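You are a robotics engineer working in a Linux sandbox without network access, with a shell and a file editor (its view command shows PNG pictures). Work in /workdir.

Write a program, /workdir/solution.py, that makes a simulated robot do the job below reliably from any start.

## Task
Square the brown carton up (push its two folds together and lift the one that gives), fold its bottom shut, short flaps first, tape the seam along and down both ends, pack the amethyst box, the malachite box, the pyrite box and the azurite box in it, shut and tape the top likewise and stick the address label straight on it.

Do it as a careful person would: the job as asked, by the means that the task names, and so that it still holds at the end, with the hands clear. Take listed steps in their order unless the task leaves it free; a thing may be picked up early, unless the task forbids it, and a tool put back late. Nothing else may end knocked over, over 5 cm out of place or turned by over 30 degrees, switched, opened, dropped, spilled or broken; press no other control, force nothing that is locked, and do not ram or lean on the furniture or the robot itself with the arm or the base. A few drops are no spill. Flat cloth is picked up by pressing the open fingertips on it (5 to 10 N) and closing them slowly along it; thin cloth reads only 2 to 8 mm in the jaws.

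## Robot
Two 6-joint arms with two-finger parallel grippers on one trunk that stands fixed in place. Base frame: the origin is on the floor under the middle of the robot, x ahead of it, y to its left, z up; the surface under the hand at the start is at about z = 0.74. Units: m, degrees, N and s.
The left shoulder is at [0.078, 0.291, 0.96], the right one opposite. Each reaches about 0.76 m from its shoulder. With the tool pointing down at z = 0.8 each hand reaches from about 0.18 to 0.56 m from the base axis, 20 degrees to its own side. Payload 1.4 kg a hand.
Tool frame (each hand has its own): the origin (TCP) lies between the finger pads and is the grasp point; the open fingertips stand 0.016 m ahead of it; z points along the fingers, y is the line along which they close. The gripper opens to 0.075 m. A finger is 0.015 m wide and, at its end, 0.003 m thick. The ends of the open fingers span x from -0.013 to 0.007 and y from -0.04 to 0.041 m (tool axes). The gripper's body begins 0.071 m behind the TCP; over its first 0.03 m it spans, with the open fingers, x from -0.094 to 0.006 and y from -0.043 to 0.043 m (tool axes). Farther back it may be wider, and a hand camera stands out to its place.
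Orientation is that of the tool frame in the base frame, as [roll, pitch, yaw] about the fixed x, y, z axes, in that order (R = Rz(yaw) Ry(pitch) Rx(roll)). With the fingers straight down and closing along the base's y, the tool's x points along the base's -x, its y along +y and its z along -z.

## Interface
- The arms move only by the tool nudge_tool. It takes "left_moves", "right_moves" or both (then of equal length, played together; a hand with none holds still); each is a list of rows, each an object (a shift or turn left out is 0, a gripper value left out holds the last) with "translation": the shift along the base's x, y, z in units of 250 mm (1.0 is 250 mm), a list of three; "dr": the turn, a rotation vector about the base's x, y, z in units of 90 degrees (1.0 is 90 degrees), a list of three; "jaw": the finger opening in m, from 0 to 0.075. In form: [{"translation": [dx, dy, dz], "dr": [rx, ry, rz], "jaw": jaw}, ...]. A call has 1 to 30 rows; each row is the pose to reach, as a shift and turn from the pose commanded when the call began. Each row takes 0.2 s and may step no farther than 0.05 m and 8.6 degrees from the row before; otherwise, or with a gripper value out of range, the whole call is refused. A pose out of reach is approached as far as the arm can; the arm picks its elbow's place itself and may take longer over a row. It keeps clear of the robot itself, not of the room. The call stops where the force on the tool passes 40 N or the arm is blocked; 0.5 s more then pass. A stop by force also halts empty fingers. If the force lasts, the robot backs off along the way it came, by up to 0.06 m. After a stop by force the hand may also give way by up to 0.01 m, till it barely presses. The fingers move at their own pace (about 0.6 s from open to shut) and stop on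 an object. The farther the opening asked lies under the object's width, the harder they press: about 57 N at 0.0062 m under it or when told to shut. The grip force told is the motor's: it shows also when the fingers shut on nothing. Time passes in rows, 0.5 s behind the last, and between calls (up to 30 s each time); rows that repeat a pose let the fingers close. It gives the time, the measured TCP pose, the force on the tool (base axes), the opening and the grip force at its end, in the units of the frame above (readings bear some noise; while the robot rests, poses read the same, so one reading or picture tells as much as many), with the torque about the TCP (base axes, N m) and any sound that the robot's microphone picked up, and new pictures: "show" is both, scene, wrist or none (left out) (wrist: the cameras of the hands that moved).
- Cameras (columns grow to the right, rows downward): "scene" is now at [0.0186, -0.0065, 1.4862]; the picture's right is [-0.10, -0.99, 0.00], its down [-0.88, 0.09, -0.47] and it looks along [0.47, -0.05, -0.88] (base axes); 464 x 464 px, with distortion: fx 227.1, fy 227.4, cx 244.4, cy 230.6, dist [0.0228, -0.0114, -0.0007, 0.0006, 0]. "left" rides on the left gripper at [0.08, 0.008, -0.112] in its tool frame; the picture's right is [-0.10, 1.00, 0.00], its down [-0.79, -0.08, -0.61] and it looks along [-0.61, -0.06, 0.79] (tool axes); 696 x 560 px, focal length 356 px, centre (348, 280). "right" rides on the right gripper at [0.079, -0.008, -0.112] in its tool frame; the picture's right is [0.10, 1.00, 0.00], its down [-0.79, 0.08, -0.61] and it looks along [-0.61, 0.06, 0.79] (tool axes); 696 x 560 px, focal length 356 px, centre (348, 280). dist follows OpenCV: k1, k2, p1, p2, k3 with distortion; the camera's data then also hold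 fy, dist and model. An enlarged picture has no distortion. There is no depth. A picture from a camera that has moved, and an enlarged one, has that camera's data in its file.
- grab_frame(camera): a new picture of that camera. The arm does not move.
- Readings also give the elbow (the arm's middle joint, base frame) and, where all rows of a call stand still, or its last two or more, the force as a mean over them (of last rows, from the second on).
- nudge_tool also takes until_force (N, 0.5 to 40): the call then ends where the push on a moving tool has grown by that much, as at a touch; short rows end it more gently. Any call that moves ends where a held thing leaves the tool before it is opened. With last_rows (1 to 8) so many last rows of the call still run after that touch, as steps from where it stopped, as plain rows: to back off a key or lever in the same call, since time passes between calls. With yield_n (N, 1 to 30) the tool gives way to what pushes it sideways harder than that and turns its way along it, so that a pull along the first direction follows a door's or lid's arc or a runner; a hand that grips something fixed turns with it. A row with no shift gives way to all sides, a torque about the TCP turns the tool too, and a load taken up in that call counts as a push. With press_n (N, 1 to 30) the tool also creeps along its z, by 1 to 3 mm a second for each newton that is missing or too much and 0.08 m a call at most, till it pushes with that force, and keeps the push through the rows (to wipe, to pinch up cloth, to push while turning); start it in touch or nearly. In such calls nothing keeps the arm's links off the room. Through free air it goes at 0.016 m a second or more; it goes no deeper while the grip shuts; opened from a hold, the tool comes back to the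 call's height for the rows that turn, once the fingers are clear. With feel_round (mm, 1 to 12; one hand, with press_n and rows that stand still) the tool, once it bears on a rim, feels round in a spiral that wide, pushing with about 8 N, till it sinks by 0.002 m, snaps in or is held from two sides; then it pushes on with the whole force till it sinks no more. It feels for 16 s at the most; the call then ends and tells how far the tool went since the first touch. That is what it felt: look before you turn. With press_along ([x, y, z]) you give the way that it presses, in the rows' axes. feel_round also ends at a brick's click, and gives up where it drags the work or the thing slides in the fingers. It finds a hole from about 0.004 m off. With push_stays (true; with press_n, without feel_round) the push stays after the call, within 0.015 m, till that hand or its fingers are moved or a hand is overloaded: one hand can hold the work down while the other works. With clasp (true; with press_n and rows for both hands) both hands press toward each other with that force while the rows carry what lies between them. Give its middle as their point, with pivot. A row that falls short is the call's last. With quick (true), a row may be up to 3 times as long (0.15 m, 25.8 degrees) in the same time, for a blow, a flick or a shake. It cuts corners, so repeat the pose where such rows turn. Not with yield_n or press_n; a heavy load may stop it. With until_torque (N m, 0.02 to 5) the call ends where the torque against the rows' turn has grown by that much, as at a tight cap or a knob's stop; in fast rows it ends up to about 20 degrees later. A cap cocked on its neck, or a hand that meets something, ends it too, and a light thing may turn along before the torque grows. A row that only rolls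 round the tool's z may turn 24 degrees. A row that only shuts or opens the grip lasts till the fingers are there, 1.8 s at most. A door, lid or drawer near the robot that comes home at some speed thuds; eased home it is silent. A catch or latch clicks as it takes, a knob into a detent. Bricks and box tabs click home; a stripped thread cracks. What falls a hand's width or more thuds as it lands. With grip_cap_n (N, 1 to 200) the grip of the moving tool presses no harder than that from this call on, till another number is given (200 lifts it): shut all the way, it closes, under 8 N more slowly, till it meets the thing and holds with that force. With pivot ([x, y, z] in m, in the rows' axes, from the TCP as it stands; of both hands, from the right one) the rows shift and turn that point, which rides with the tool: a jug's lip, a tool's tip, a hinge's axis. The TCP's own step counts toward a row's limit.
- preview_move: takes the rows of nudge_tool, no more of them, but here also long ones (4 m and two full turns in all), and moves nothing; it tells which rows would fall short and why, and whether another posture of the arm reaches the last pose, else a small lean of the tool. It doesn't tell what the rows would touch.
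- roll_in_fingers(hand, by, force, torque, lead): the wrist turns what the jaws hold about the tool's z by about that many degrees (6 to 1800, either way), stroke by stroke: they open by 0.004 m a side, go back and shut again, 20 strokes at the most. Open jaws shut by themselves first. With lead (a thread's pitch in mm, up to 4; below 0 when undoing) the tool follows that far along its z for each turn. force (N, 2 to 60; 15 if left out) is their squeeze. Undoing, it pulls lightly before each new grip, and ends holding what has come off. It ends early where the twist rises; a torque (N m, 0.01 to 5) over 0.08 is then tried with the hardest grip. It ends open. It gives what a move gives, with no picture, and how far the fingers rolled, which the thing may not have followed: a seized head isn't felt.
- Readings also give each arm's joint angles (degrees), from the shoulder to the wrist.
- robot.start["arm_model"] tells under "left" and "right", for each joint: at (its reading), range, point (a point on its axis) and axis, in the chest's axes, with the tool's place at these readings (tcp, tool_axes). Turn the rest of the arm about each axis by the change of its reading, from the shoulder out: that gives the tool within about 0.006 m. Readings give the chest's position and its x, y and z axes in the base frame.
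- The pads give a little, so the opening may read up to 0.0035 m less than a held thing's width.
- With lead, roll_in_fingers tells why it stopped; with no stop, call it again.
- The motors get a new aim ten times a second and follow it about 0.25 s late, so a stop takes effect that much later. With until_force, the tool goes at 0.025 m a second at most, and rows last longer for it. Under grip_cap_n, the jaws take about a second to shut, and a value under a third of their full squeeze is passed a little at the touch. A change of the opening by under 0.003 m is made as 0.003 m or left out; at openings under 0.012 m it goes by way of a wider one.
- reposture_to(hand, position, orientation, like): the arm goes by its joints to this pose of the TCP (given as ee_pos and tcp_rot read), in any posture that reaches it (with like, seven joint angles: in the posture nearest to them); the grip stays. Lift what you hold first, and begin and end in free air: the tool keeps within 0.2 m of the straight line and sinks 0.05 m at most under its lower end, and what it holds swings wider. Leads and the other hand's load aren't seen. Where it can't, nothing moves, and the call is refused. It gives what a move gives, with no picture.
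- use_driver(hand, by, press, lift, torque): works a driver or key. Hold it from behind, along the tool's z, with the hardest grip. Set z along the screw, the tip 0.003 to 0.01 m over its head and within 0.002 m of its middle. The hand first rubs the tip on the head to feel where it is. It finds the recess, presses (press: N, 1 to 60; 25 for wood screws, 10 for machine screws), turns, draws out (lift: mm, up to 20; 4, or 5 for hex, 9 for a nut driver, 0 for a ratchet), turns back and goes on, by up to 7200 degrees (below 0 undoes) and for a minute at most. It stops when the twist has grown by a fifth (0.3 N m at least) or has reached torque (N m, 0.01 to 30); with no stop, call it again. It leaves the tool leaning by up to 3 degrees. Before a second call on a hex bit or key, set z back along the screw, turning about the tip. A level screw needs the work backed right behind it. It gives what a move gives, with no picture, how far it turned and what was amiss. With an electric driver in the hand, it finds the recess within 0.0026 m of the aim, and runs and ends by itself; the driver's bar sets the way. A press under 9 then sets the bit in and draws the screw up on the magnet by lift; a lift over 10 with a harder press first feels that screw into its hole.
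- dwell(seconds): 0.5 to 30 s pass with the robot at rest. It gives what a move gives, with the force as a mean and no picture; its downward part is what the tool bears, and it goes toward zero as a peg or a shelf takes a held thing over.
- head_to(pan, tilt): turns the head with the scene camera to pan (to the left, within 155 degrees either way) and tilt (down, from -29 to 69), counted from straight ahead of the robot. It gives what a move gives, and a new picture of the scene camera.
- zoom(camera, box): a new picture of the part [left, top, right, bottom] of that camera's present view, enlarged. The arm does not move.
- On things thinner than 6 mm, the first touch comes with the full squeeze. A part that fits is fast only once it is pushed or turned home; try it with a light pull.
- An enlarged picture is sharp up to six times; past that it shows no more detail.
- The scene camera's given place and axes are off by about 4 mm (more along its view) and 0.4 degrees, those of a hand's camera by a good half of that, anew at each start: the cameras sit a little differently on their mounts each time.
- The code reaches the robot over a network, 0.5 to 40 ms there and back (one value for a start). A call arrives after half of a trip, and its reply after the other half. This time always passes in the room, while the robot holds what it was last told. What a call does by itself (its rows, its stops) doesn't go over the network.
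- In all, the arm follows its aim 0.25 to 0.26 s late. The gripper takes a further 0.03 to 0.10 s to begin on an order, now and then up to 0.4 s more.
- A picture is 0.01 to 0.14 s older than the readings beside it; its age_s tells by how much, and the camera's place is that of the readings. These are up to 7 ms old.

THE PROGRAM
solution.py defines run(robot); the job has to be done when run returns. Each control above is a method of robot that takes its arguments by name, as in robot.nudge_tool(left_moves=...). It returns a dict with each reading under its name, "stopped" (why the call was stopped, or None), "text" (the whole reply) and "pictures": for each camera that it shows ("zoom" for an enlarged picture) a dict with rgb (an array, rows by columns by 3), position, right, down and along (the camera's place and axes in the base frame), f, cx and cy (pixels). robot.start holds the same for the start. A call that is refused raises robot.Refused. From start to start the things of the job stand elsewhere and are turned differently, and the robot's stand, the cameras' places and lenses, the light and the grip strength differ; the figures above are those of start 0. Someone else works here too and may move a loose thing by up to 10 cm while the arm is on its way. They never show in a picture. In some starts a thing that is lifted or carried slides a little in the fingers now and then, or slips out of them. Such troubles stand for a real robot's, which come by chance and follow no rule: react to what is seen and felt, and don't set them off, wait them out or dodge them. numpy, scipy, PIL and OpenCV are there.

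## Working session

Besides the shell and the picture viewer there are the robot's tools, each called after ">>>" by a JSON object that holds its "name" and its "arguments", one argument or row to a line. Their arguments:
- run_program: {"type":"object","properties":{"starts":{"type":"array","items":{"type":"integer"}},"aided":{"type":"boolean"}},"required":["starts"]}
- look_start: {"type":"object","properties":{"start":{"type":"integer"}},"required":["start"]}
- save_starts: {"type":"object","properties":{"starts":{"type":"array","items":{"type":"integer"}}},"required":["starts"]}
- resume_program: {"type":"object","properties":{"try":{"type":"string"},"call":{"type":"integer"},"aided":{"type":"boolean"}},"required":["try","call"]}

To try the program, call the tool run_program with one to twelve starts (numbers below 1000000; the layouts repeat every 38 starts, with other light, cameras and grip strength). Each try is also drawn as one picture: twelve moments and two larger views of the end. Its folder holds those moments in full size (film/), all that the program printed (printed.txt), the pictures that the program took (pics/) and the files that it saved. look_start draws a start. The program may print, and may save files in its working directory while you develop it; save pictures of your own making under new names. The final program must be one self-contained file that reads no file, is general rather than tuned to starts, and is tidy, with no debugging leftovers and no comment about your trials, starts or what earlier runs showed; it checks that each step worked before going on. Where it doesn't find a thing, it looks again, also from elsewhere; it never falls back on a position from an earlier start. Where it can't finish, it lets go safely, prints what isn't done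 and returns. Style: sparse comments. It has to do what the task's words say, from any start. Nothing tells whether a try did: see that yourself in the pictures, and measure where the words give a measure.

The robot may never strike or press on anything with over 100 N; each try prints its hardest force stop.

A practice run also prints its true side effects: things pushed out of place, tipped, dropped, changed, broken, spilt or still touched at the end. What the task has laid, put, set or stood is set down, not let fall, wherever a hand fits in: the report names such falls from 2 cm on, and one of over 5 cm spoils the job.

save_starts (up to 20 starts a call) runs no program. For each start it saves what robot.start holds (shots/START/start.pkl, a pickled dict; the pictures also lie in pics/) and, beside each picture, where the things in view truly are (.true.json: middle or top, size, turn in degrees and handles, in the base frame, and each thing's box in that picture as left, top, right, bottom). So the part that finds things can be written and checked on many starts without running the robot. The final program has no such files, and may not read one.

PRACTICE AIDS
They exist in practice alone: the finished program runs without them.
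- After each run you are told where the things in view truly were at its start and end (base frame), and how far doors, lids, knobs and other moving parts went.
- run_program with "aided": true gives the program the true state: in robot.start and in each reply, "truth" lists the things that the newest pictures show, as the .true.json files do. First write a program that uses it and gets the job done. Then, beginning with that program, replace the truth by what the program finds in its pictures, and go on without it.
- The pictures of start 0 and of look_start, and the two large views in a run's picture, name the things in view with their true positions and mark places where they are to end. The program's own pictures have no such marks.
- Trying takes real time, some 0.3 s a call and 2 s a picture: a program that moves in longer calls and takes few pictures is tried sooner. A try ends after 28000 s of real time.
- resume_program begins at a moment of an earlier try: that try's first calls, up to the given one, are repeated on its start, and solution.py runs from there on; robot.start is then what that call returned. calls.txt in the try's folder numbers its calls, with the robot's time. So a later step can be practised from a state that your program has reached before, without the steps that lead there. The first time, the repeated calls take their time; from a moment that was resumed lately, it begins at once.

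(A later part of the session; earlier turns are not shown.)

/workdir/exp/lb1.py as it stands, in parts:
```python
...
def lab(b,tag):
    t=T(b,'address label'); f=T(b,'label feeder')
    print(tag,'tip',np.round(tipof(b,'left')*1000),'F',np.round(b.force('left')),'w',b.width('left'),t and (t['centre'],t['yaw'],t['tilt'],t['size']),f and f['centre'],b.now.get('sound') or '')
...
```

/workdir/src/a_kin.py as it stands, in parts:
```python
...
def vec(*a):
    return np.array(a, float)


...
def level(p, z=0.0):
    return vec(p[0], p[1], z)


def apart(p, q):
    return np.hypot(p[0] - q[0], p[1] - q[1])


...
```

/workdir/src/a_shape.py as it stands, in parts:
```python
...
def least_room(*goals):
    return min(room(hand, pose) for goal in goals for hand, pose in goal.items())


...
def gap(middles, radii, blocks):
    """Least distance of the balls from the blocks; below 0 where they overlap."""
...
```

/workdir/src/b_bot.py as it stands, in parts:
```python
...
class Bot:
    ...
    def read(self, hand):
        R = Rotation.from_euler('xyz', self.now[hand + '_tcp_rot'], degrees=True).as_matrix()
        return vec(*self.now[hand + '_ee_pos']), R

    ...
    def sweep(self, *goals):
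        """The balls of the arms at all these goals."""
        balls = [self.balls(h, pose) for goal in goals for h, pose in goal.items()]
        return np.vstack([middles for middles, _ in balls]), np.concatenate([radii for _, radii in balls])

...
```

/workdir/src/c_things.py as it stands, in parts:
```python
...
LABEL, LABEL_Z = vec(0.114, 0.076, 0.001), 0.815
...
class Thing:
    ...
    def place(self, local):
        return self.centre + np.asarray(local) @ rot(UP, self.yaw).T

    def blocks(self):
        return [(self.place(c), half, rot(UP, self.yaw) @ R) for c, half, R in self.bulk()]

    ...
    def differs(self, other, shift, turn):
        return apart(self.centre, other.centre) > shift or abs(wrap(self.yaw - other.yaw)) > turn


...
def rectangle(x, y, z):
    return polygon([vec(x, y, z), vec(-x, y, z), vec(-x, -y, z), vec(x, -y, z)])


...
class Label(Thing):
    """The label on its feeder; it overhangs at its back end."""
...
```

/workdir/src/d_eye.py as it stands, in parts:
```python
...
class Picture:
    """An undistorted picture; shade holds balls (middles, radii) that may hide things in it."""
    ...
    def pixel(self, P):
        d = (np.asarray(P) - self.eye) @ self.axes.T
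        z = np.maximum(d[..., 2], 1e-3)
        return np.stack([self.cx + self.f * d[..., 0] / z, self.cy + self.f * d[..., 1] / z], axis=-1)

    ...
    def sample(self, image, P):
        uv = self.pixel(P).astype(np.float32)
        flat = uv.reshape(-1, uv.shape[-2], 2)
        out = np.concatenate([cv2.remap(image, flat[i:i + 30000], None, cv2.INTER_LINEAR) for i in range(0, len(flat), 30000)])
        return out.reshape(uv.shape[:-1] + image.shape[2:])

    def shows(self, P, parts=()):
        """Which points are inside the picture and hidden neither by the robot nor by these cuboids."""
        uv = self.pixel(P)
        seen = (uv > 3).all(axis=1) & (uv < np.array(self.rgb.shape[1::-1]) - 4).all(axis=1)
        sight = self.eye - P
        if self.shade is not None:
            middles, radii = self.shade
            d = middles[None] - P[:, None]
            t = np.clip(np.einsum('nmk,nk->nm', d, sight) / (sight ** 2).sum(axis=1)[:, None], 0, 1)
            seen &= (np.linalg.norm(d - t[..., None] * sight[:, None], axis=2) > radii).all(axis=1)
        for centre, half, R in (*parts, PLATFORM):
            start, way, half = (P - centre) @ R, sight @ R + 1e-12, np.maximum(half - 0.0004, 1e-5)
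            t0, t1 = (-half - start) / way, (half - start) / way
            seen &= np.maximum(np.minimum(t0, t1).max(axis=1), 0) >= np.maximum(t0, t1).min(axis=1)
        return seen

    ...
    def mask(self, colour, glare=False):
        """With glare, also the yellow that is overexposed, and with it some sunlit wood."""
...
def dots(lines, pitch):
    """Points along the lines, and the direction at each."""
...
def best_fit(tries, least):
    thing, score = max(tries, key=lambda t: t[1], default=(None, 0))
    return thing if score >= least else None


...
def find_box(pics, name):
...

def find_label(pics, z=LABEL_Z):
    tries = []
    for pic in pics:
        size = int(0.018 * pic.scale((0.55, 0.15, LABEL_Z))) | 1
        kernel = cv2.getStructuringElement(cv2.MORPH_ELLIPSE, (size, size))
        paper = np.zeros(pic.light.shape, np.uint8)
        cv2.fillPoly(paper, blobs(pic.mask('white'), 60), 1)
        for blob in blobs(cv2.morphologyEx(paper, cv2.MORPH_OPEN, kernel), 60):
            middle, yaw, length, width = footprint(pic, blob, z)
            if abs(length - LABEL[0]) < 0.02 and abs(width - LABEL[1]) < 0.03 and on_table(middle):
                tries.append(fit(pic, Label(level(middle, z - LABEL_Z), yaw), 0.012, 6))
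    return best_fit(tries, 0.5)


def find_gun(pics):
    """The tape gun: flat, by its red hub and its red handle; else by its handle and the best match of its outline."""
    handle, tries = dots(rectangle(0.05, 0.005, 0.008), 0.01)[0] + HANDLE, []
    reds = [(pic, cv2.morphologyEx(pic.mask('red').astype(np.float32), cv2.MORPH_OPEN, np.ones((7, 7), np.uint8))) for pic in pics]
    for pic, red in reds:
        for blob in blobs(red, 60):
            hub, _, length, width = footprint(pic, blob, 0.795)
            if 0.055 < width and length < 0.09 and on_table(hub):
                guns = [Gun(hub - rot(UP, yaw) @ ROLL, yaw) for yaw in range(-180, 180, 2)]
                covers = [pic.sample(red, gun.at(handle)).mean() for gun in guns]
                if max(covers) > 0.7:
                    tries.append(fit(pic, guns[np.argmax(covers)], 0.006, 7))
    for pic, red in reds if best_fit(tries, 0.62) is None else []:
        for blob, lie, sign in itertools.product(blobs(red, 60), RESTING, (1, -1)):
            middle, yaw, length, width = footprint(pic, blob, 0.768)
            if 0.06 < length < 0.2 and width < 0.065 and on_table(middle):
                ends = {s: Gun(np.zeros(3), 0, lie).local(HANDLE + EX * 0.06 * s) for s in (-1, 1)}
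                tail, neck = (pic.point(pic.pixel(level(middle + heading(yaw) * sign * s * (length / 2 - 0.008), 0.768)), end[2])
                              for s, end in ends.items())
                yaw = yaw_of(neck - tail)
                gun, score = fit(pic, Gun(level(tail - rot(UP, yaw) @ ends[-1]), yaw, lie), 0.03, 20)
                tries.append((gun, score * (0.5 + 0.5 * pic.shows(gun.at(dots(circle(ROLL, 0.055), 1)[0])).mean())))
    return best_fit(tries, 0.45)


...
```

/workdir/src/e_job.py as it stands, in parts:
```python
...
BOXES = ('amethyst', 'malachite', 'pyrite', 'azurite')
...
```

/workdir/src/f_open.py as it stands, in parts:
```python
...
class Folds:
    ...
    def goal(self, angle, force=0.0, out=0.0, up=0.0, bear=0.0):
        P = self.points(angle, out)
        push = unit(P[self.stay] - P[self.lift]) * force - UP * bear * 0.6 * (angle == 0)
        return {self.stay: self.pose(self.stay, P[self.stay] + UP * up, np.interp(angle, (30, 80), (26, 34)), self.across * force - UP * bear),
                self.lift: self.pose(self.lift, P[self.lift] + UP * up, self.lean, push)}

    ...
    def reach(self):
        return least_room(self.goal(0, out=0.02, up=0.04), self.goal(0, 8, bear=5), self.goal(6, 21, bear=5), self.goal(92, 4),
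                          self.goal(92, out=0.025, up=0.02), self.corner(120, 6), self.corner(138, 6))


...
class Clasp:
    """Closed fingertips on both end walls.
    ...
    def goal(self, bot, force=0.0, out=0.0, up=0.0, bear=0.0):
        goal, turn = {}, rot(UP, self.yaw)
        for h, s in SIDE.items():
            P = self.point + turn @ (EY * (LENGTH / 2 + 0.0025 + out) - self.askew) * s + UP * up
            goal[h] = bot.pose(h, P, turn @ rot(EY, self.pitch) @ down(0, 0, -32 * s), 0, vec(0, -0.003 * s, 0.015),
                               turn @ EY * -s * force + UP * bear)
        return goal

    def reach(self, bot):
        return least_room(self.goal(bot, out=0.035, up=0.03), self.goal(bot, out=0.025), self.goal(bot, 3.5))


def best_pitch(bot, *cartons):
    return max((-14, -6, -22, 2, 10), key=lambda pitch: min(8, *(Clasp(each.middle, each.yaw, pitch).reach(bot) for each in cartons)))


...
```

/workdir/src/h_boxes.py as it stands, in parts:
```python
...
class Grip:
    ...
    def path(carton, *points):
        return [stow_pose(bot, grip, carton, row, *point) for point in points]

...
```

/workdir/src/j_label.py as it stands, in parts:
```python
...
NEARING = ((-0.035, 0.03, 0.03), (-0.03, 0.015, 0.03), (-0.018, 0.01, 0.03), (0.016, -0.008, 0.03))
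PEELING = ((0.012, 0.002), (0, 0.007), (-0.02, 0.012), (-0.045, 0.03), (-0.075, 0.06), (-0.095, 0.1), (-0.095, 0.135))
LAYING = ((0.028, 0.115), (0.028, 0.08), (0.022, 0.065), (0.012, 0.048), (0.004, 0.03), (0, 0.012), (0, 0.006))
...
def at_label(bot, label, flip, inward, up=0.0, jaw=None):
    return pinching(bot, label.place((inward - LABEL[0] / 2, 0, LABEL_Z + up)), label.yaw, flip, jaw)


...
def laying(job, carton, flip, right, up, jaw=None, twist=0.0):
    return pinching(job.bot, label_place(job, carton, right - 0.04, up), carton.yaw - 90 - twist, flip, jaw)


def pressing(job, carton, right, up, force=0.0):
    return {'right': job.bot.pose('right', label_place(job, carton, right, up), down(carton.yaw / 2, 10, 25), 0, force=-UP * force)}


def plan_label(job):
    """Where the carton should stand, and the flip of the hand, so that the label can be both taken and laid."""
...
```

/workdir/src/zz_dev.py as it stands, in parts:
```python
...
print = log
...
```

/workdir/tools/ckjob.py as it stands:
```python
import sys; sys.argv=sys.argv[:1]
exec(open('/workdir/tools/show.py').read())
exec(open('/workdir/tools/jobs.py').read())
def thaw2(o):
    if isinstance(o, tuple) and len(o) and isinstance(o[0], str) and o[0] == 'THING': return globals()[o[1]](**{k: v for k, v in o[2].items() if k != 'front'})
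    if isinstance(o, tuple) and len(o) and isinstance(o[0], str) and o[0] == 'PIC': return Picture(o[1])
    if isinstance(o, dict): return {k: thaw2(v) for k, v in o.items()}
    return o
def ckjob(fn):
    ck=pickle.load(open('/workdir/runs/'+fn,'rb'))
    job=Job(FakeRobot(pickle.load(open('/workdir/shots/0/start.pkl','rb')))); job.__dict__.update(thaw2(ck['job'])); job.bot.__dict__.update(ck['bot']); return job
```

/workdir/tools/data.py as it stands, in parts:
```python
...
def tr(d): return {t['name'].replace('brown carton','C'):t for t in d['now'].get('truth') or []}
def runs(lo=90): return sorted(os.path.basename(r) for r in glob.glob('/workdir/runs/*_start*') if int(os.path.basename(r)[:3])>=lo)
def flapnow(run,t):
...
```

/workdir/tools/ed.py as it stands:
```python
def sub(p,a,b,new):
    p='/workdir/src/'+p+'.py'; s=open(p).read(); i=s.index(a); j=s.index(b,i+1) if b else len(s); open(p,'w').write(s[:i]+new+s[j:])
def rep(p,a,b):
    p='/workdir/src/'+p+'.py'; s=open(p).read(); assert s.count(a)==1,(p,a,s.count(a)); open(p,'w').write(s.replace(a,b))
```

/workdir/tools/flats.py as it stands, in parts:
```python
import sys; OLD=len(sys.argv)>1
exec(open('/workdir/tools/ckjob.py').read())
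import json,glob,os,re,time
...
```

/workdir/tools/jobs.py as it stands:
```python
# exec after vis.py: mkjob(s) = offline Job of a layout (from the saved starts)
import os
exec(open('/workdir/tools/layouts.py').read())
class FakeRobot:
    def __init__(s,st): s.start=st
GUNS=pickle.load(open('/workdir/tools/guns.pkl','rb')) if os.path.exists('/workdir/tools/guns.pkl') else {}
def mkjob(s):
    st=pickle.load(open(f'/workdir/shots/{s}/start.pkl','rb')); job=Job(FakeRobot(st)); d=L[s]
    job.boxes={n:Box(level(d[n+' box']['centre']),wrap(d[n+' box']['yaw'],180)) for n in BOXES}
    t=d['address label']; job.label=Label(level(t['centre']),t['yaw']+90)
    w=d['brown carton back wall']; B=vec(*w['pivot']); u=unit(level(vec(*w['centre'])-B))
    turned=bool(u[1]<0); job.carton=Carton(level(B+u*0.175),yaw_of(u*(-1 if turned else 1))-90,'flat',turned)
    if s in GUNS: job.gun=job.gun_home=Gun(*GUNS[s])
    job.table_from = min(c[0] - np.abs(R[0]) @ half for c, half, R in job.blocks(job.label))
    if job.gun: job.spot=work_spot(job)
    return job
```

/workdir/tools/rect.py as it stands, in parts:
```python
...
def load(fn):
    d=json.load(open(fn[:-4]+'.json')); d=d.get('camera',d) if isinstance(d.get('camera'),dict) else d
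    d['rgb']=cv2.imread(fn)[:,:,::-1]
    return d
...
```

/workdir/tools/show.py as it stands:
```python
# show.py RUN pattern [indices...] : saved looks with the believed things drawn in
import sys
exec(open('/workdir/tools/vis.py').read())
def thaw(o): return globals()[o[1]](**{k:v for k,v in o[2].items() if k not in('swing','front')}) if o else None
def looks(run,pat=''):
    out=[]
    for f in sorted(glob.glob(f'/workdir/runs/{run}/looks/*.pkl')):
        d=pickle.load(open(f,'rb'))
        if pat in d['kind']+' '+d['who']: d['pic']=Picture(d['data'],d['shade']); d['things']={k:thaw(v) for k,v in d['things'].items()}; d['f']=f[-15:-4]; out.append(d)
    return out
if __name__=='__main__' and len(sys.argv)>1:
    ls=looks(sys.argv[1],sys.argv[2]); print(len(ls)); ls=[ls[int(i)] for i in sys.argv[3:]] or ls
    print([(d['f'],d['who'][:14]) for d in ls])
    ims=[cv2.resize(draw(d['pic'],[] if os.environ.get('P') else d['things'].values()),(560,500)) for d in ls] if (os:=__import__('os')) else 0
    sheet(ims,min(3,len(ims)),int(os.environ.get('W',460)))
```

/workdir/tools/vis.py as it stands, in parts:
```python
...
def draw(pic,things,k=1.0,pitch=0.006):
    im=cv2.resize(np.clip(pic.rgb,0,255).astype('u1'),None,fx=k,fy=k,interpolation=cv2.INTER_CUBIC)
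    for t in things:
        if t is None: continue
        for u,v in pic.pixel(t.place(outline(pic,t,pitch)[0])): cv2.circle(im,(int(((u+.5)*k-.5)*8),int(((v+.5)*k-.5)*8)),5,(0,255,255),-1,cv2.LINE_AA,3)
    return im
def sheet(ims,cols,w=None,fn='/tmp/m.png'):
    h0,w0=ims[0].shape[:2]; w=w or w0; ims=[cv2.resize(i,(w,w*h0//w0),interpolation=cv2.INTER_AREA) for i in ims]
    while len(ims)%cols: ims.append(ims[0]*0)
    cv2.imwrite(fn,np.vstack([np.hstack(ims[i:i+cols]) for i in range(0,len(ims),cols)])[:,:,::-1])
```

```bash
cd /workdir && grep -n "def straighten" -A28 src/f_open.py; grep -n "def best_pitch" -A14 src/f_open.py; grep -n "^class Clasp" -A32 src/f_open.py; cat > /tmp/lp.py <<'EOF'
exec(open('/workdir/tools/ckjob.py').read())
job=ckjob('130_start469/ck_16.pkl'); bot=job.bot
others = job.blocks(job.carton) + job.gun_home.blocks(); flip=-1
sw=bot.sweep(*(at_label(bot, job.label, flip, *where) for where in NEARING + PEELING))
rows=[]
for x in np.arange(-0.06, 0.1, 0.03):
  for y in np.arange(0, -0.19, -0.025):
    for yaw in (0,20,30,40):
        carton=replace(job.carton, centre=job.spot + vec(x, y, 0), yaw=yaw)
        goals = [laying(job, carton, flip, *where, twist=twist) for where in (LAYING[0], (-0.08, 0.06)) for twist in (-5, 5)]
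        clasp = Clasp(carton.middle, carton.yaw, best_pitch(bot, job.carton, carton))
        m=(1000*gap(*sw,carton.blocks())-6, least_room(*goals), least_room(pressing(job, carton, 0.035, 0.035), pressing(job, carton, -0.04, 0.035)), clasp.reach(bot),1000 * gap(*bot.sweep(clasp.goal(bot, out=0.03)), others),1000 * gap(level(carton.centre, 0.78)[None], 0.13, others))
        rows.append((min(m),round(x,2),round(y,3),yaw,np.round(m)))
for r in sorted(rows,key=lambda r:-r[0])[:25]: print(round(r[0]),*r[1:])
EOF
python3 /tmp/lp.py
```

```text
397:def straighten(job, yaw=0.0, within=7.0):
398-    """Slides the standing carton back to the work spot, and square, where it has drifted."""
399-    for _ in range(3):
400-        skew = job.carton.skew
401-        if not job.carton.differs(Thing(job.spot, yaw), 0.018, within) and -5 < skew < 12:
402-            return
403-        askew = EX * (0.018 if skew < -3 else 0.005 * (job.carton.stance == 'bottom up' and skew < 6))
404-        slide(job, replace(job.carton, centre=job.spot, yaw=yaw, skew=0), askew)
405-
406-
407-def cheeks(bot, M, yaw, force=0.0, out=0.0):
408-    """Closed fingertips on both long walls, for any yaw from 0 to -180."""
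409-    def through(*values):
410-        return np.interp(-yaw, (0, 90, 180), values)
411-    more = max(0, M[0] - 0.39) * 250
412-    axes = {'left': down(through(0, -10, 0), through(22, 18, 25 + more), through(-33, -35, -47)),
413-            'right': down(0, through(5 + more, 10, 22), 33)}
414-    return {h: bot.pose(h, M - heading(yaw) * SIDE[h] * (WIDTH / 2 + 0.008 + out) - UP * 0.018, axes[h], 0,
415-                        force=heading(yaw) * SIDE[h] * force) for h in HANDS}
416-
417-
418-def turn_round(job):
419-    """Turns the shut carton till its taped end is on the left."""
420-    bot = job.bot
421-
422-    def taped_yaw(likely):
423-        """The yaw at which the taped end is the right one; the likelier of the two where both ends look alike."""
424-        pic, ends = job.see_carton(), np.array([0.07, 0.08, 0.09, 0.1])
425-        carton = replace(job.carton, yaw=likely + wrap(job.carton.yaw - likely, 180))
198:def best_pitch(bot, *cartons):
199-    return max((-14, -6, -22, 2, 10), key=lambda pitch: min(8, *(Clasp(each.middle, each.yaw, pitch).reach(bot) for each in cartons)))
200-
201-
202-def take_by_ends(job, grip, force, **how):
203-    """Clasps the carton at a point that is counted from its middle."""
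204-    def clasp():
205-        return Clasp(job.carton.middle + rot(UP, job.carton.yaw) @ grip, job.carton.yaw, **how)
206-    bot = job.bot
207-    job.hover(lambda: clasp().goal(bot, out=0.025), 0.03)
208-    bot.go(clasp().goal(bot, out=0.02))
209-    bot.settle(*HANDS)
210-    bot.go(clasp().goal(bot), clasp().goal(bot, force), step=0.008)
211-    return clasp()
212-
175:class Clasp:
176-    """Closed fingertips on both end walls.
177-
178-    pitch turns the hands about the line between them. The right one is set off by askew and the left one
179-    against it, so that their push shears the carton.
180-    """
181-    point: np.ndarray
182-    yaw: float
183-    pitch: float = 0.0
184-    askew: tuple = (0, 0, 0)
185-
186-    def goal(self, bot, force=0.0, out=0.0, up=0.0, bear=0.0):
187-        goal, turn = {}, rot(UP, self.yaw)
188-        for h, s in SIDE.items():
189-            P = self.point + turn @ (EY * (LENGTH / 2 + 0.0025 + out) - self.askew) * s + UP * up
190-            goal[h] = bot.pose(h, P, turn @ rot(EY, self.pitch) @ down(0, 0, -32 * s), 0, vec(0, -0.003 * s, 0.015),
191-                               turn @ EY * -s * force + UP * bear)
192-        return goal
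193-
194-    def reach(self, bot):
195-        return least_room(self.goal(bot, out=0.035, up=0.03), self.goal(bot, out=0.025), self.goal(bot, 3.5))
196-
197-
198-def best_pitch(bot, *cartons):
199-    return max((-14, -6, -22, 2, 10), key=lambda pitch: min(8, *(Clasp(each.middle, each.yaw, pitch).reach(bot) for each in cartons)))
200-
201-
202-def take_by_ends(job, grip, force, **how):
203-    """Clasps the carton at a point that is counted from its middle."""
204-    def clasp():
205-        return Clasp(job.carton.middle + rot(UP, job.carton.yaw) @ grip, job.carton.yaw, **how)
206-    bot = job.bot
207-    job.hover(lambda: clasp().goal(bot, out=0.025), 0.03)
13 0.03 -0.15 20 [76. 13. 33. 15. 28. 85.]
12 0.06 -0.1 30 [25. 18. 29. 12. 48. 84.]
12 0.06 -0.175 20 [107.  12.  27.  14.  16.  52.]
12 -0.03 -0.1 30 [ 16.  26.  39.  12.  72. 131.]
12 -0.03 -0.15 20 [ 71.  18.  37.  12.  48. 112.]
12 -0.06 -0.125 20 [ 43.  19.  41.  12.  65. 149.]
12 -0.06 -0.125 30 [ 44.  29.  39.  12.  69. 149.]
12 -0.03 -0.175 20 [96. 19. 35. 12. 37. 91.]
12 -0.06 -0.1 30 [ 21.  28.  41.  12.  83. 151.]
12 -0.06 -0.15 20 [ 68.  21.  39.  12.  54. 129.]
12 -0.06 -0.175 20 [ 93.  22.  36.  12.  45. 110.]
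12 -0.03 -0.125 20 [ 46.  16.  40.  12.  57. 133.]
12 -0.06 -0.1 20 [ 18.  18.  44.  12.  82. 151.]
12 -0.03 -0.1 20 [ 21.  15.  42.  12.  71. 131.]
12 -0.06 -0.15 30 [ 68.  30.  36.  12.  55. 129.]
11 0.0 -0.1 20 [ 24.  12.  40.  11.  63. 113.]
11 0.0 -0.15 20 [73. 15. 35. 11. 39. 97.]
11 0.0 -0.175 20 [98. 17. 33. 11. 28. 75.]
11 0.0 -0.125 20 [ 48.  14.  38.  11.  51. 119.]
11 0.03 -0.125 20 [ 52.  11.  35.  19.  43. 109.]
11 -0.03 -0.125 30 [ 40.  27.  37.  11.  56. 133.]
10 0.03 -0.175 20 [101.  14.  30.  10.  20.  62.]
10 0.03 -0.1 30 [21. 21. 34. 10. 67. 97.]
10 -0.06 -0.175 30 [ 92.  31.  34.  10.  46. 110.]
9 0.03 -0.1 20 [27.  9. 37. 23. 56. 97.]
```

```bash
cd /workdir && cat > /tmp/lp2.py <<'EOF'
exec(open('/workdir/tools/ckjob.py').read())
job=ckjob('130_start469/ck_16.pkl'); bot=job.bot
print(plan_label(job), job.boxes, job.gun, bot.load)
for d in looks('130_start469','')[-60:]:
    if float(d['f'][:7])>1300 and float(d['f'][:7])<1330: print(d['f'],d['who'],d['things'].keys(), d['things']['label'], d['now']['left_width'])
EOF
python3 /tmp/lp2.py; grep -n "plan" runs/130_start469/log.txt
```

```text
(Carton(centre=array([ 0.37, -0.19,  0.  ]), yaw=20, stance='upright', turned=False, skew=0, flaps=(90, 90, 90, 90)), -1) {} Gun(centre=array([ 0.47, -0.53,  0.  ]), yaw=42, lie='flat') {'left': (), 'right': ()}
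01301.5_140 see_carton<end_is_taped<tape_end dict_keys(['carton', 'gun', 'label']) Label(centre=array([0.5361, 0.0718, 0.    ]), yaw=np.float64(4.969033241271973)) 0.0351
01302.5_141 find<take_label<stick_label dict_keys(['carton', 'gun', 'label']) Label(centre=array([0.5361, 0.0718, 0.    ]), yaw=np.float64(4.969033241271973)) 0.0351
01318.8_142 see_carton<recognise<recover dict_keys(['carton', 'gun', 'label']) Label(centre=array([ 0.6638, -0.0905,  0.    ]), yaw=np.float64(5.059030662575096)) 0.0421
01318.8_143 see_carton<recognise<recover dict_keys(['carton', 'gun', 'label']) Label(centre=array([ 0.6638, -0.0905,  0.    ]), yaw=np.float64(5.059030662575096)) 0.0421
01323.0_144 views<search<look_round<recover dict_keys(['carton', 'gun', 'label']) Label(centre=array([ 0.6638, -0.0905,  0.    ]), yaw=np.float64(5.059030662575096)) 0.0421
01323.0_145 views<search<look_round<recover dict_keys(['carton', 'gun', 'label']) Label(centre=array([ 0.6638, -0.0905,  0.    ]), yaw=np.float64(5.059030662575096)) 0.0421
01323.0_146 views<search<look_round<recover dict_keys(['carton', 'gun', 'label']) Label(centre=array([ 0.6638, -0.0905,  0.    ]), yaw=np.float64(5.059030662575096)) 0.0421
01323.9_147 find<take_label<stick_label dict_keys(['carton', 'gun', 'label']) Label(centre=array([0.5361, 0.0718, 0.    ]), yaw=np.float64(4.969033241271973)) 0.0421
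153:   plan [368 -86 0] 1 1
162:   plan [368 -86 0] 1 1
171:   plan [368 -86 0] 1 1
180:   plan [368 -86 0] 1 1
189:   plan [368 -86 0] 1 1
198:   plan [368 -86 0] 1 1
207:   plan [368 -86 0] 1 1
216:   plan [368 -86 0] 1 1
```

```bash
cd /workdir && cat > /tmp/lp3.py <<'EOF'
exec(open('/workdir/tools/ckjob.py').read())
d=[d for d in looks('130_start469','take_label')][0]; pic=d['pic']
_f=fit; got=[]
def fit(pic,g,*a):
    r=_f(pic,g,*a); got.append(r); print(r); return r
l=find_label([pic])
sheet([draw(pic,[g[0] for g in got]), np.dstack([pic.mask('white')*255]*3).astype(np.uint8)],2,560)
EOF
python3 /tmp/lp3.py
```

```text
(Label(centre=array([0.5361, 0.072 , 0.    ]), yaw=np.float64(4.875453948974609)), np.float64(0.8019789874796265))
(Label(centre=array([ 0.6638, -0.0905,  0.    ]), yaw=np.float64(5.059030662575096)), np.float64(0.8624722040057013))
```

View /tmp/m.png

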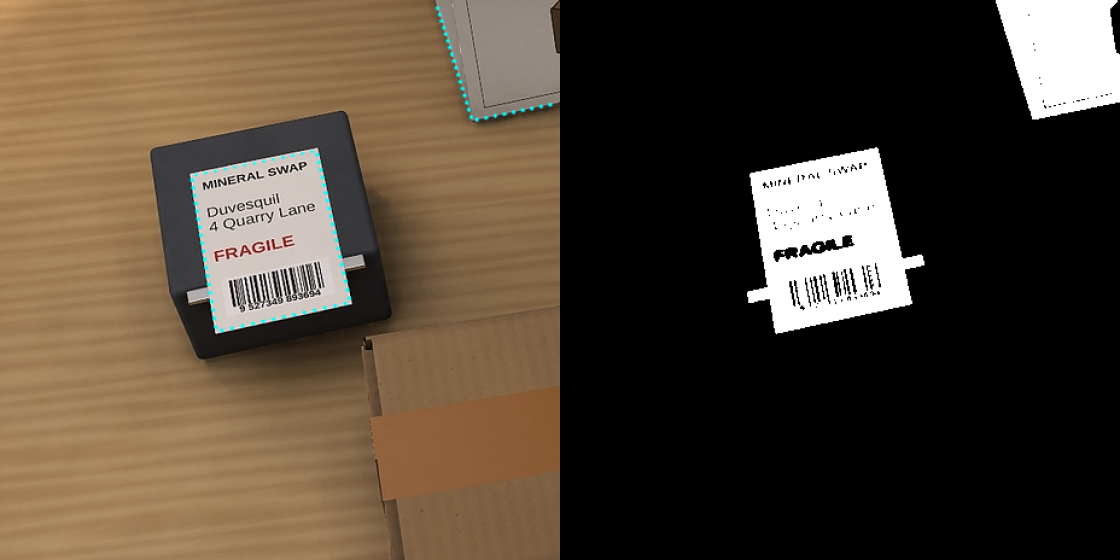

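```bash
cd /workdir && python3 - <<'EOF'
exec(open('tools/ed.py').read())
rep('d_eye','''    def shows(self, P, parts=()):
        """Which points are inside the picture and hidden neither by the robot nor by these cuboids."""
        uv = self.pixel(P)
        seen = (uv > 3).all(axis=1) & (uv < np.array(self.rgb.shape[1::-1]) - 4).all(axis=1)
        sight = self.eye - P
''','''    def frames(self, P):
        uv = self.pixel(P)
        return (uv > 3).all(axis=1) & (uv < np.array(self.rgb.shape[1::-1]) - 4).all(axis=1)

    def shows(self, P, parts=()):
        """Which points are inside the picture and hidden neither by the robot nor by these cuboids."""
        seen, sight = self.frames(P), self.eye - P
''')
rep('d_eye','''                tries.append(fit(pic, Label(level(middle, z - LABEL_Z), yaw), 0.012, 6))
''','''                label, score = fit(pic, Label(level(middle, z - LABEL_Z), yaw), 0.012, 6)
                tries.append((label, score * pic.frames(label.place(dots(rectangle(*LABEL[:2] / 2 + 0.004, LABEL_Z), 0.01)[0])).mean()))
''')
EOF
cat > tools/labreg.py <<'EOF'
exec(open('/workdir/tools/ckjob.py').read())
new=find_label
s=open('/workdir/old/src11/d_eye.py').read(); exec(s[s.index('def find_label'):s.index('def find_gun')]); old=find_label
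n=0
for run in sorted(glob.glob('/workdir/runs/1[123]*_start*')):
    run=os.path.basename(run)
    if int(run[:3])<119: continue
    for f in sorted(glob.glob(f'/workdir/runs/{run}/looks/*.pkl')):
        d=pickle.load(open(f,'rb'))
        if d['kind']!='scene' or not ('label' in d['who'] or 'survey' in d['who']): continue
        pic=Picture(d['data'],d['shade']); a,b=old([pic]),new([pic]); n+=1
        if (a is None)!=(b is None) or (a is not None and a.differs(b,0.002,1)): print(run,f[-15:-4],d['who'][:30],a and a.centre.round(3),b and b.centre.round(3),L[int(run.split('start')[1])%38]['address label']['centre'])
print(n)
EOF
time python3 tools/labreg.py
```

```text
119_start150 01281.2_132 check_label_is_off<lay_label<s [0.716 0.039 0.   ] None [0.6, 0.159, 0.815]
119_start150 01281.2_133 see_carton<lay_label<stick_lab [ 0.686 -0.072  0.   ] None [0.6, 0.159, 0.815]
119_start150 01312.4_136 see_carton<stick_label [ 0.685 -0.072  0.   ] [ 0.404 -0.06   0.   ] [0.6, 0.159, 0.815]
119_start157 00005.4_006 find<look_round<survey [ 0.72  -0.459  0.   ] None [0.577, 0.094, 0.815]
119_start161 01172.5_122 see_carton<slide<straighten<ta [ 0.624 -0.158  0.   ] None [0.524, 0.017, 0.815]
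119_start161 01199.7_125 check_label_is_off<lay_label<s [ 0.644 -0.14   0.   ] None [0.524, 0.017, 0.815]
119_start161 01199.7_126 see_carton<lay_label<stick_lab [ 0.624 -0.159  0.   ] None [0.524, 0.017, 0.815]
119_start161 01229.9_127 check_label_is_off<stick_label [ 0.644 -0.14   0.   ] None [0.524, 0.017, 0.815]
119_start161 01229.9_128 see_carton<stick_label [ 0.627 -0.291  0.   ] [ 0.361 -0.207  0.   ] [0.524, 0.017, 0.815]
119_start164 00005.4_006 find<look_round<survey [ 0.724 -0.041  0.   ] None [0.554, 0.106, 0.815]
119_start164 01188.2_124 see_carton<slide<straighten<ta [ 0.704 -0.061  0.   ] None [0.554, 0.106, 0.815]
119_start164 01212.6_128 see_carton<lay_label<stick_lab [ 0.704 -0.062  0.   ] None [0.554, 0.106, 0.815]
119_start164 01243.5_130 see_carton<stick_label [ 0.704 -0.061  0.   ] [ 0.406 -0.142  0.   ] [0.554, 0.106, 0.815]
119_start168 01248.0_131 see_carton<slide<straighten<ta [ 0.663 -0.088  0.   ] None [0.522, 0.142, 0.815]
119_start168 01273.2_135 see_carton<lay_label<stick_lab [ 0.655 -0.24   0.   ] None [0.522, 0.142, 0.815]
119_start171 01481.2_215 lay_label<stick_label [ 0.617 -0.207  0.   ] None [0.522, 0.125, 0.815]
119_start179 01354.4_138 check_label_is_off<lay_label<s [0.72  0.027 0.   ] None [0.56, 0.17, 0.815]
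119_start179 01354.4_139 see_carton<lay_label<stick_lab [0.702 0.007 0.   ] None [0.56, 0.17, 0.815]
119_start179 01384.8_141 check_label_is_off<stick_label [0.721 0.027 0.   ] None [0.56, 0.17, 0.815]
119_start182 00005.5_001 views<search<look_round<survey [0.415 0.115 0.   ] None [0.414, 0.124, 0.815]
119_start182 00005.5_004 views<search<look_round<survey [0.415 0.115 0.   ] None [0.414, 0.124, 0.815]
119_start184 00005.4_001 views<search<look_round<survey [ 0.777 -0.016  0.   ] None [0.61, 0.12, 0.815]
119_start184 00005.4_004 views<search<look_round<survey [ 0.776 -0.016  0.   ] None [0.61, 0.12, 0.815]
119_start187 01199.3_127 see_carton<stick_label [0.691 0.018 0.   ] [ 0.415 -0.07   0.   ] [0.565, 0.252, 0.815]
120_start171 01388.2_156 lay_label<stick_label [ 0.617 -0.21   0.   ] None [0.522, 0.125, 0.815]
120_start182 01221.3_126 check_label_is_off<lay_label<s [0.577 0.    0.   ] None [0.414, 0.124, 0.815]
120_start182 01253.4_128 check_label_is_off<stick_label [ 0.577 -0.     0.   ] None [0.414, 0.124, 0.815]
120_start191 01748.4_175 see_carton<lay_label<stick_lab [ 0.637 -0.192  0.   ] None [0.574, 0.171, 0.815]
120_start194 01504.3_158 see_carton<lay_label<stick_lab [ 0.699 -0.07   0.   ] None [0.56, 0.22, 0.815]
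120_start197 01371.0_147 check_label_is_off<lay_label<s [ 0.717 -0.059  0.   ] None [0.581, 0.079, 0.815]
120_start197 01402.1_149 check_label_is_off<stick_label [ 0.717 -0.059  0.   ] None [0.581, 0.079, 0.815]
120_start200 01177.9_121 see_carton<lay_label<stick_lab [ 0.694 -0.102  0.   ] None [0.648, 0.203, 0.815]
120_start203 01332.3_136 see_carton<slide<straighten<ta [ 0.626 -0.102  0.   ] None [0.53, 0.072, 0.815]
120_start203 01358.0_139 check_label_is_off<lay_label<s [ 0.644 -0.08   0.   ] None [0.53, 0.072, 0.815]
120_start203 01358.0_140 see_carton<lay_label<stick_lab [ 0.626 -0.102  0.   ] None [0.53, 0.072, 0.815]
120_start203 01388.2_141 check_label_is_off<stick_label [ 0.644 -0.08   0.   ] None [0.53, 0.072, 0.815]
120_start203 01388.2_142 see_carton<stick_label [ 0.627 -0.102  0.   ] [ 0.344 -0.158  0.   ] [0.53, 0.072, 0.815]
120_start206 01228.7_129 see_carton<slide<straighten<ta [ 0.658 -0.237  0.   ] None [0.522, 0.142, 0.815]
120_start206 01228.7_130 see_carton<slide<straighten<ta [0.536 0.126 0.   ] None [0.522, 0.142, 0.815]
120_start206 01256.7_134 see_carton<lay_label<stick_lab [ 0.657 -0.236  0.   ] None [0.522, 0.142, 0.815]
120_start206 01288.5_136 see_carton<stick_label [ 0.667 -0.083  0.   ] [ 0.412 -0.14   0.   ] [0.522, 0.142, 0.815]
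120_start212 00005.4_001 views<search<look_round<survey [ 0.735 -0.31   0.   ] None [0.605, 0.157, 0.815]
120_start212 00005.4_004 views<search<look_round<survey [ 0.735 -0.31   0.   ] None [0.605, 0.157, 0.815]
120_start212 01204.3_121 see_carton<lay_label<stick_lab [ 0.711 -0.134  0.   ] None [0.605, 0.157, 0.815]
120_start212 01235.3_124 see_carton<stick_label [ 0.711 -0.134  0.   ] [ 0.434 -0.099  0.   ] [0.605, 0.157, 0.815]
124_start284 00005.5_001 views<search<look_round<survey [ 0.734 -0.35   0.   ] None [0.56, 0.12, 0.815]
124_start284 00005.5_004 views<search<look_round<survey [ 0.733 -0.35   0.   ] None [0.56, 0.12, 0.815]
124_start286 00005.8_001 views<search<look_round<survey [0.439 0.099 0.   ] None [0.442, 0.123, 0.815]
124_start286 00005.8_004 views<search<look_round<survey [0.439 0.099 0.   ] None [0.442, 0.123, 0.815]
124_start286 00005.8_006 find<look_round<survey [0.439 0.099 0.   ] None [0.442, 0.123, 0.815]
124_start286 01219.2_122 see_carton<slide<straighten<ta [ 0.682 -0.023  0.   ] None [0.442, 0.123, 0.815]
124_start286 01246.5_126 see_carton<lay_label<stick_lab [ 0.682 -0.023  0.   ] None [0.442, 0.123, 0.815]
124_start286 01278.6_128 see_carton<stick_label [ 0.682 -0.023  0.   ] [ 0.392 -0.101  0.   ] [0.442, 0.123, 0.815]
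124_start287 01370.9_141 see_carton<stick_label [0.738 0.004 0.   ] [ 0.427 -0.11   0.   ] [0.632, 0.103, 0.815]
124_start291 01218.5_128 see_carton<lay_label<stick_lab [ 0.656 -0.121  0.   ] None [0.51, 0.17, 0.815]
124_start291 01249.8_130 check_label_is_off<stick_label [0.677 0.028 0.   ] None [0.51, 0.17, 0.815]
124_start292 00006.0_001 views<search<look_round<survey [ 0.727 -0.365  0.   ] None [0.606, 0.159, 0.815]
124_start292 00006.0_004 views<search<look_round<survey [ 0.727 -0.365  0.   ] None [0.606, 0.159, 0.815]
124_start292 01257.3_133 see_carton<slide<straighten<ta [ 0.685 -0.061  0.   ] None [0.606, 0.159, 0.815]
124_start292 01285.4_137 see_carton<lay_label<stick_lab [ 0.685 -0.061  0.   ] None [0.606, 0.159, 0.815]
124_start292 01318.2_139 see_carton<stick_label [ 0.685 -0.061  0.   ] [ 0.384 -0.042  0.   ] [0.606, 0.159, 0.815]
124_start293 01156.1_118 see_carton<lay_label<stick_lab [0.7   0.002 0.   ] None [0.56, 0.17, 0.815]
124_start293 01187.1_121 see_carton<stick_label [0.7   0.002 0.   ] [ 0.405 -0.063  0.   ] [0.56, 0.17, 0.815]
124_start294 01128.3_118 see_carton<lay_label<stick_lab [0.697 0.041 0.   ] None [0.573, 0.256, 0.815]
124_start294 01159.0_121 see_carton<stick_label [0.698 0.045 0.   ] [ 0.398 -0.047  0.   ] [0.573, 0.256, 0.815]
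124_start295 01240.0_129 check_label_is_off<lay_label<s [ 0.683 -0.085  0.   ] None [0.521, 0.026, 0.815]
124_start295 01269.6_131 check_label_is_off<stick_label [ 0.684 -0.085  0.   ] None [0.521, 0.026, 0.815]
124_start297 01482.9_165 see_carton<slide<straighten<ta [ 0.654 -0.024  0.   ] None [0.563, 0.17, 0.815]
124_start298 00005.7_001 views<search<look_round<survey [ 0.77  -0.016  0.   ] [ 0.75  -0.165  0.   ] [0.61, 0.12, 0.815]
124_start298 00005.7_004 views<search<look_round<survey [ 0.77  -0.016  0.   ] [ 0.75  -0.165  0.   ] [0.61, 0.12, 0.815]
124_start298 01287.9_135 check_label_is_off<stick_label [ 0.766 -0.016  0.   ] None [0.61, 0.12, 0.815]
127_start310 01311.5_148 check_label_is_off<stick_label [ 0.604 -0.003  0.   ] None [0.469, 0.095, 0.815]
127_start322 00005.7_001 views<search<look_round<survey [0.556 0.122 0.   ] None [0.56, 0.12, 0.815]
127_start322 00005.7_004 views<search<look_round<survey [0.556 0.122 0.   ] None [0.56, 0.12, 0.815]
127_start322 01297.1_141 check_label_is_off<lay_label<s [ 0.72  -0.018  0.   ] None [0.56, 0.12, 0.815]
127_start322 01329.6_143 check_label_is_off<stick_label [ 0.72  -0.017  0.   ] None [0.56, 0.12, 0.815]
127_start326 00005.7_001 views<search<look_round<survey [ 0.743 -0.314  0.   ] None [0.605, 0.157, 0.815]
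127_start326 00005.7_004 views<search<look_round<survey [ 0.734 -0.311  0.   ] None [0.605, 0.157, 0.815]
127_start326 01412.2_152 see_carton<lay_label<stick_lab [ 0.716 -0.129  0.   ] None [0.605, 0.157, 0.815]
127_start326 01444.6_155 see_carton<stick_label [ 0.712 -0.005  0.   ] [ 0.428 -0.105  0.   ] [0.605, 0.157, 0.815]
127_start328 00005.6_006 find<look_round<survey [0.517 0.055 0.   ] None [0.516, 0.072, 0.815]
127_start331 01217.7_128 check_label_is_off<stick_label [0.717 0.026 0.   ] None [0.56, 0.17, 0.815]
127_start331 01217.7_129 see_carton<stick_label [0.697 0.005 0.   ] [ 0.411 -0.066  0.   ] [0.56, 0.17, 0.815]
127_start338 00005.2_004 views<search<look_round<survey [ 0.79  -0.092  0.   ] None [0.656, -0.002, 0.815]
127_start341 01248.3_142 see_carton<lay_label<stick_lab [ 0.685 -0.025  0.   ] None [0.564, 0.231, 0.815]
127_start341 01280.4_144 check_label_is_off<stick_label [0.724 0.124 0.   ] None [0.564, 0.231, 0.815]
127_start341 01280.4_145 see_carton<stick_label [ 0.686 -0.024  0.   ] [ 0.405 -0.068  0.   ] [0.564, 0.231, 0.815]
127_start451 01427.5_148 check_label_is_off<stick_label [0.768 0.034 0.   ] None [0.61, 0.17, 0.815]
130_start460 01455.5_175 see_carton<stick_label [0.708 0.054 0.   ] [ 0.404 -0.069  0.   ] [0.56, 0.22, 0.815]
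130_start469 00005.1_006 find<look_round<survey [ 0.672 -0.425  0.   ] None [0.53, 0.072, 0.815]
130_start469 01302.5_141 find<take_label<stick_label [ 0.664 -0.09   0.   ] [0.536 0.072 0.   ] [0.53, 0.072, 0.815]
130_start469 01323.9_147 find<take_label<stick_label [ 0.664 -0.09   0.   ] [0.536 0.072 0.   ] [0.53, 0.072, 0.815]
130_start469 01344.7_153 find<take_label<stick_label [ 0.664 -0.09   0.   ] [0.536 0.072 0.   ] [0.53, 0.072, 0.815]
130_start469 01366.2_159 find<take_label<stick_label [ 0.664 -0.09   0.   ] [0.536 0.072 0.   ] [0.53, 0.072, 0.815]
130_start469 01387.8_165 find<take_label<stick_label [ 0.664 -0.09   0.   ] [0.536 0.072 0.   ] [0.53, 0.072, 0.815]
130_start469 01409.5_171 find<take_label<stick_label [ 0.664 -0.09   0.   ] [0.536 0.072 0.   ] [0.53, 0.072, 0.815]
130_start469 01430.7_177 find<take_label<stick_label [ 0.664 -0.09   0.   ] [0.536 0.072 0.   ] [0.53, 0.072, 0.815]
130_start469 01452.8_183 find<take_label<stick_label [ 0.664 -0.09   0.   ] [0.536 0.072 0.   ] [0.53, 0.072, 0.815]
741
real	0m41.474s
user	0m36.670s
sys	0m4.231s
```

```bash
cd /workdir && cat > /tmp/lr.py <<'EOF'
exec(open('/workdir/tools/ckjob.py').read())
s=open('/workdir/old/src11/d_eye.py').read(); exec(s[s.index('def find_label'):s.index('def find_gun')].replace('return best_fit(tries, 0.5)','return tries')); old=find_label
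face=np.array([(x,y,LABEL_Z) for x in np.arange(-0.02,0.0201,0.001) for y in np.arange(-0.03,0.0301,0.002)])
T,F=[],[]
for run in sorted(glob.glob('/workdir/runs/*_start*')):
    run=os.path.basename(run)
    if int(run[:3])<100: continue
    for f in sorted(glob.glob(f'/workdir/runs/{run}/looks/*.pkl')):
        if 9<float(f[-15:-8])<1000: continue
        d=pickle.load(open(f,'rb'))
        if d['kind']!='scene' or not ('label' in d['who'] or 'survey' in d['who']): continue
        pic=Picture(d['data'],d['shade']); t={t['name']:t for t in d['now'].get('truth') or []}.get('address label')
        last=d['who'].startswith('see_carton<stick_label')
        for l,sc in old([pic],0.841 if last else LABEL_Z):
            if sc<0.4: continue
            v=np.percentile(pic.sample(pic.red-pic.yellow,l.place(face)),92)
            (T if t and apart(t['centre'],l.centre)<0.04 else F).append((round(float(v),2),run,f[-15:-4],d['who'][:16],round(float(sc),2)))
print(len(T),sorted(T)[:12]); print(len(F),sorted(F)[-8:]); print(np.percentile([t[0] for t in T],[5,50,95]))
EOF
cat > tools/fpreg.py <<'EOF'
exec(open('/workdir/tools/ckjob.py').read())
n=0
for run in sorted(glob.glob('/workdir/runs/1[23]*_start*')):
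    run=os.path.basename(run)
    if int(run[:3])<124: continue
    for f in sorted(glob.glob(f'/workdir/runs/{run}/looks/*.pkl')):
        d=pickle.load(open(f,'rb'))
        if d['kind']!='scene' or not d['who'].startswith(('views','find')) or not d['now'].get('truth'): continue
        n+=1
        if n%2: continue
        pic=Picture(d['data'],d['shade']); T={t['name']:t for t in d['now']['truth']}
        for name,th in [('red tape gun',find_gun([pic]))]+[(b+' box',find_box([pic],b)) for b in BOXES]:
            if th is not None and (name not in T or apart(T[name]['centre'],th.centre)>0.04):
                print(run,f[-15:-4],d['who'][:30],name,th.centre.round(3),th.lie,name in T and T[name]['centre'],flush=True)
print(n)
EOF
(timeout 560 python3 tools/fpreg.py > /tmp/fp.txt 2>&1 &); time python3 /tmp/lr.py; sleep 120; tail -40 /tmp/fp.txt
```

```text
525 [(-0.02, '109_start68', '00005.3_007', 'survey', 0.85), (0.0, '108_start19', '00005.1_001', 'views<search<loo', 0.5), (0.0, '108_start19', '00005.1_004', 'views<search<loo', 0.49), (0.0, '119_start157', '01365.4_140', 'see_carton<lay_l', 0.6), (0.01, '100_start5', '01166.9_006', 'see_carton<lay_l', 0.57), (0.01, '109_start53', '00005.5_007', 'survey', 0.86), (0.01, '109_start56', '01237.7_136', 'see_carton<lay_l', 0.51), (0.01, '119_start171', '00005.2_004', 'views<search<loo', 0.44), (0.01, '119_start184', '00005.4_007', 'survey', 0.88), (0.01, '120_start171', '00005.2_004', 'views<search<loo', 0.44), (0.01, '120_start203', '01358.0_140', 'see_carton<lay_l', 0.45), (0.01, '120_start209', '00005.6_001', 'views<search<loo', 0.48)]
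385 [(0.06, '109_start44', '01874.2_214', 'see_carton<lay_l', 0.4), (0.06, '124_start293', '01157.2_119', 'lay_label<stick_', 0.4), (0.07, '124_start293', '01156.1_118', 'see_carton<lay_l', 0.41), (0.07, '124_start294', '01128.3_118', 'see_carton<lay_l', 0.44), (0.09, '109_start53', '01257.1_133', 'check_label_is_o', 0.7), (0.09, '109_start65', '01170.5_127', 'see_carton<lay_l', 0.44), (0.09, '109_start65', '01170.5_128', 'see_carton<lay_l', 0.45), (0.11, '109_start68', '01411.5_151', 'check_label_is_o', 0.85)]
[0.022 0.12  0.19 ]
124_start286 00005.8_002 views<search<look_round<survey red tape gun [ 0.588 -0.473  0.   ] flat False
124_start286 00005.8_006 find<look_round<survey red tape gun [ 0.588 -0.472  0.   ] flat False
124_start286 00101.9_020 find<look_round<clear_boxes<co red tape gun [ 0.587 -0.472  0.   ] flat False
124_start286 00687.8_067 views<search<look_round<pack red tape gun [ 0.556 -0.464  0.   ] flat False
124_start286 00771.9_083 views<search<look_round<pack red tape gun [ 0.556 -0.464  0.   ] flat False
124_start286 01303.7_131 find<see_gun<is_back<return_gu red tape gun [ 0.604 -0.472  0.   ] flat False
124_start287 00005.5_005 views<search<look_round<survey red tape gun [ 0.599 -0.495  0.   ] flat False
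124_start287 00091.1_019 views<search<look_round<clear_ red tape gun [ 0.599 -0.495  0.   ] flat False
124_start287 00791.0_078 views<search<look_round<pack red tape gun [ 0.56  -0.492  0.   ] flat False
124_start287 00876.3_094 views<search<look_round<pack red tape gun [ 0.56  -0.491  0.   ] flat False
124_start287 01395.1_144 find<see_gun<is_back<return_gu red tape gun [ 0.612 -0.486  0.   ] flat False
124_start294 00567.9_050 views<search<look_round<pack red tape gun [ 0.452 -0.544  0.   ] flat False
124_start294 00606.0_059 views<search<look_round<pack red tape gun [ 0.528 -0.381  0.   ] flat False
124_start294 00643.8_066 views<search<look_round<pack red tape gun [ 0.455 -0.545  0.   ] flat False
124_start294 00685.9_075 views<search<look_round<pack red tape gun [ 0.528 -0.381  0.   ] flat False
124_start294 00729.1_082 views<search<look_round<pack red tape gun [ 0.451 -0.543  0.   ] flat False
real	0m46.227s
user	0m41.483s
sys	0m3.434s
```

```bash
cd /workdir && cat > /tmp/lp3.py <<'EOF'
exec(open('/workdir/tools/ckjob.py').read())
d=looks('124_start298','survey')[1]; pic=d['pic']
_f=fit; got=[]
def fit(pic,g,*a):
    r=_f(pic,g,*a); got.append(r); print(r); return r
l=find_label([pic])
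sheet([draw(pic,[g[0] for g in got]), np.dstack([pic.mask('white')*255]*3).astype(np.uint8)],2,560)
EOF
python3 /tmp/lp3.py; sleep 200; grep -v "tape gun.*flat False" /tmp/fp.txt; tail -1 /tmp/fp.txt
```

```text
(Label(centre=array([ 0.75  , -0.1652,  0.    ]), yaw=np.float64(87.09472715042017)), np.float64(0.5054494547571287))
(Label(centre=array([ 0.77  , -0.0159,  0.    ]), yaw=np.float64(1.3190421782517887)), np.float64(0.5218431998893869))
127_start326 01199.6_135 views<search<look_round<recove red tape gun [ 0.586 -0.333  0.   ] roller up False
127_start338 00106.2_031 views<search<look_round<recove red tape gun [ 0.547 -0.547  0.   ] flat False
```

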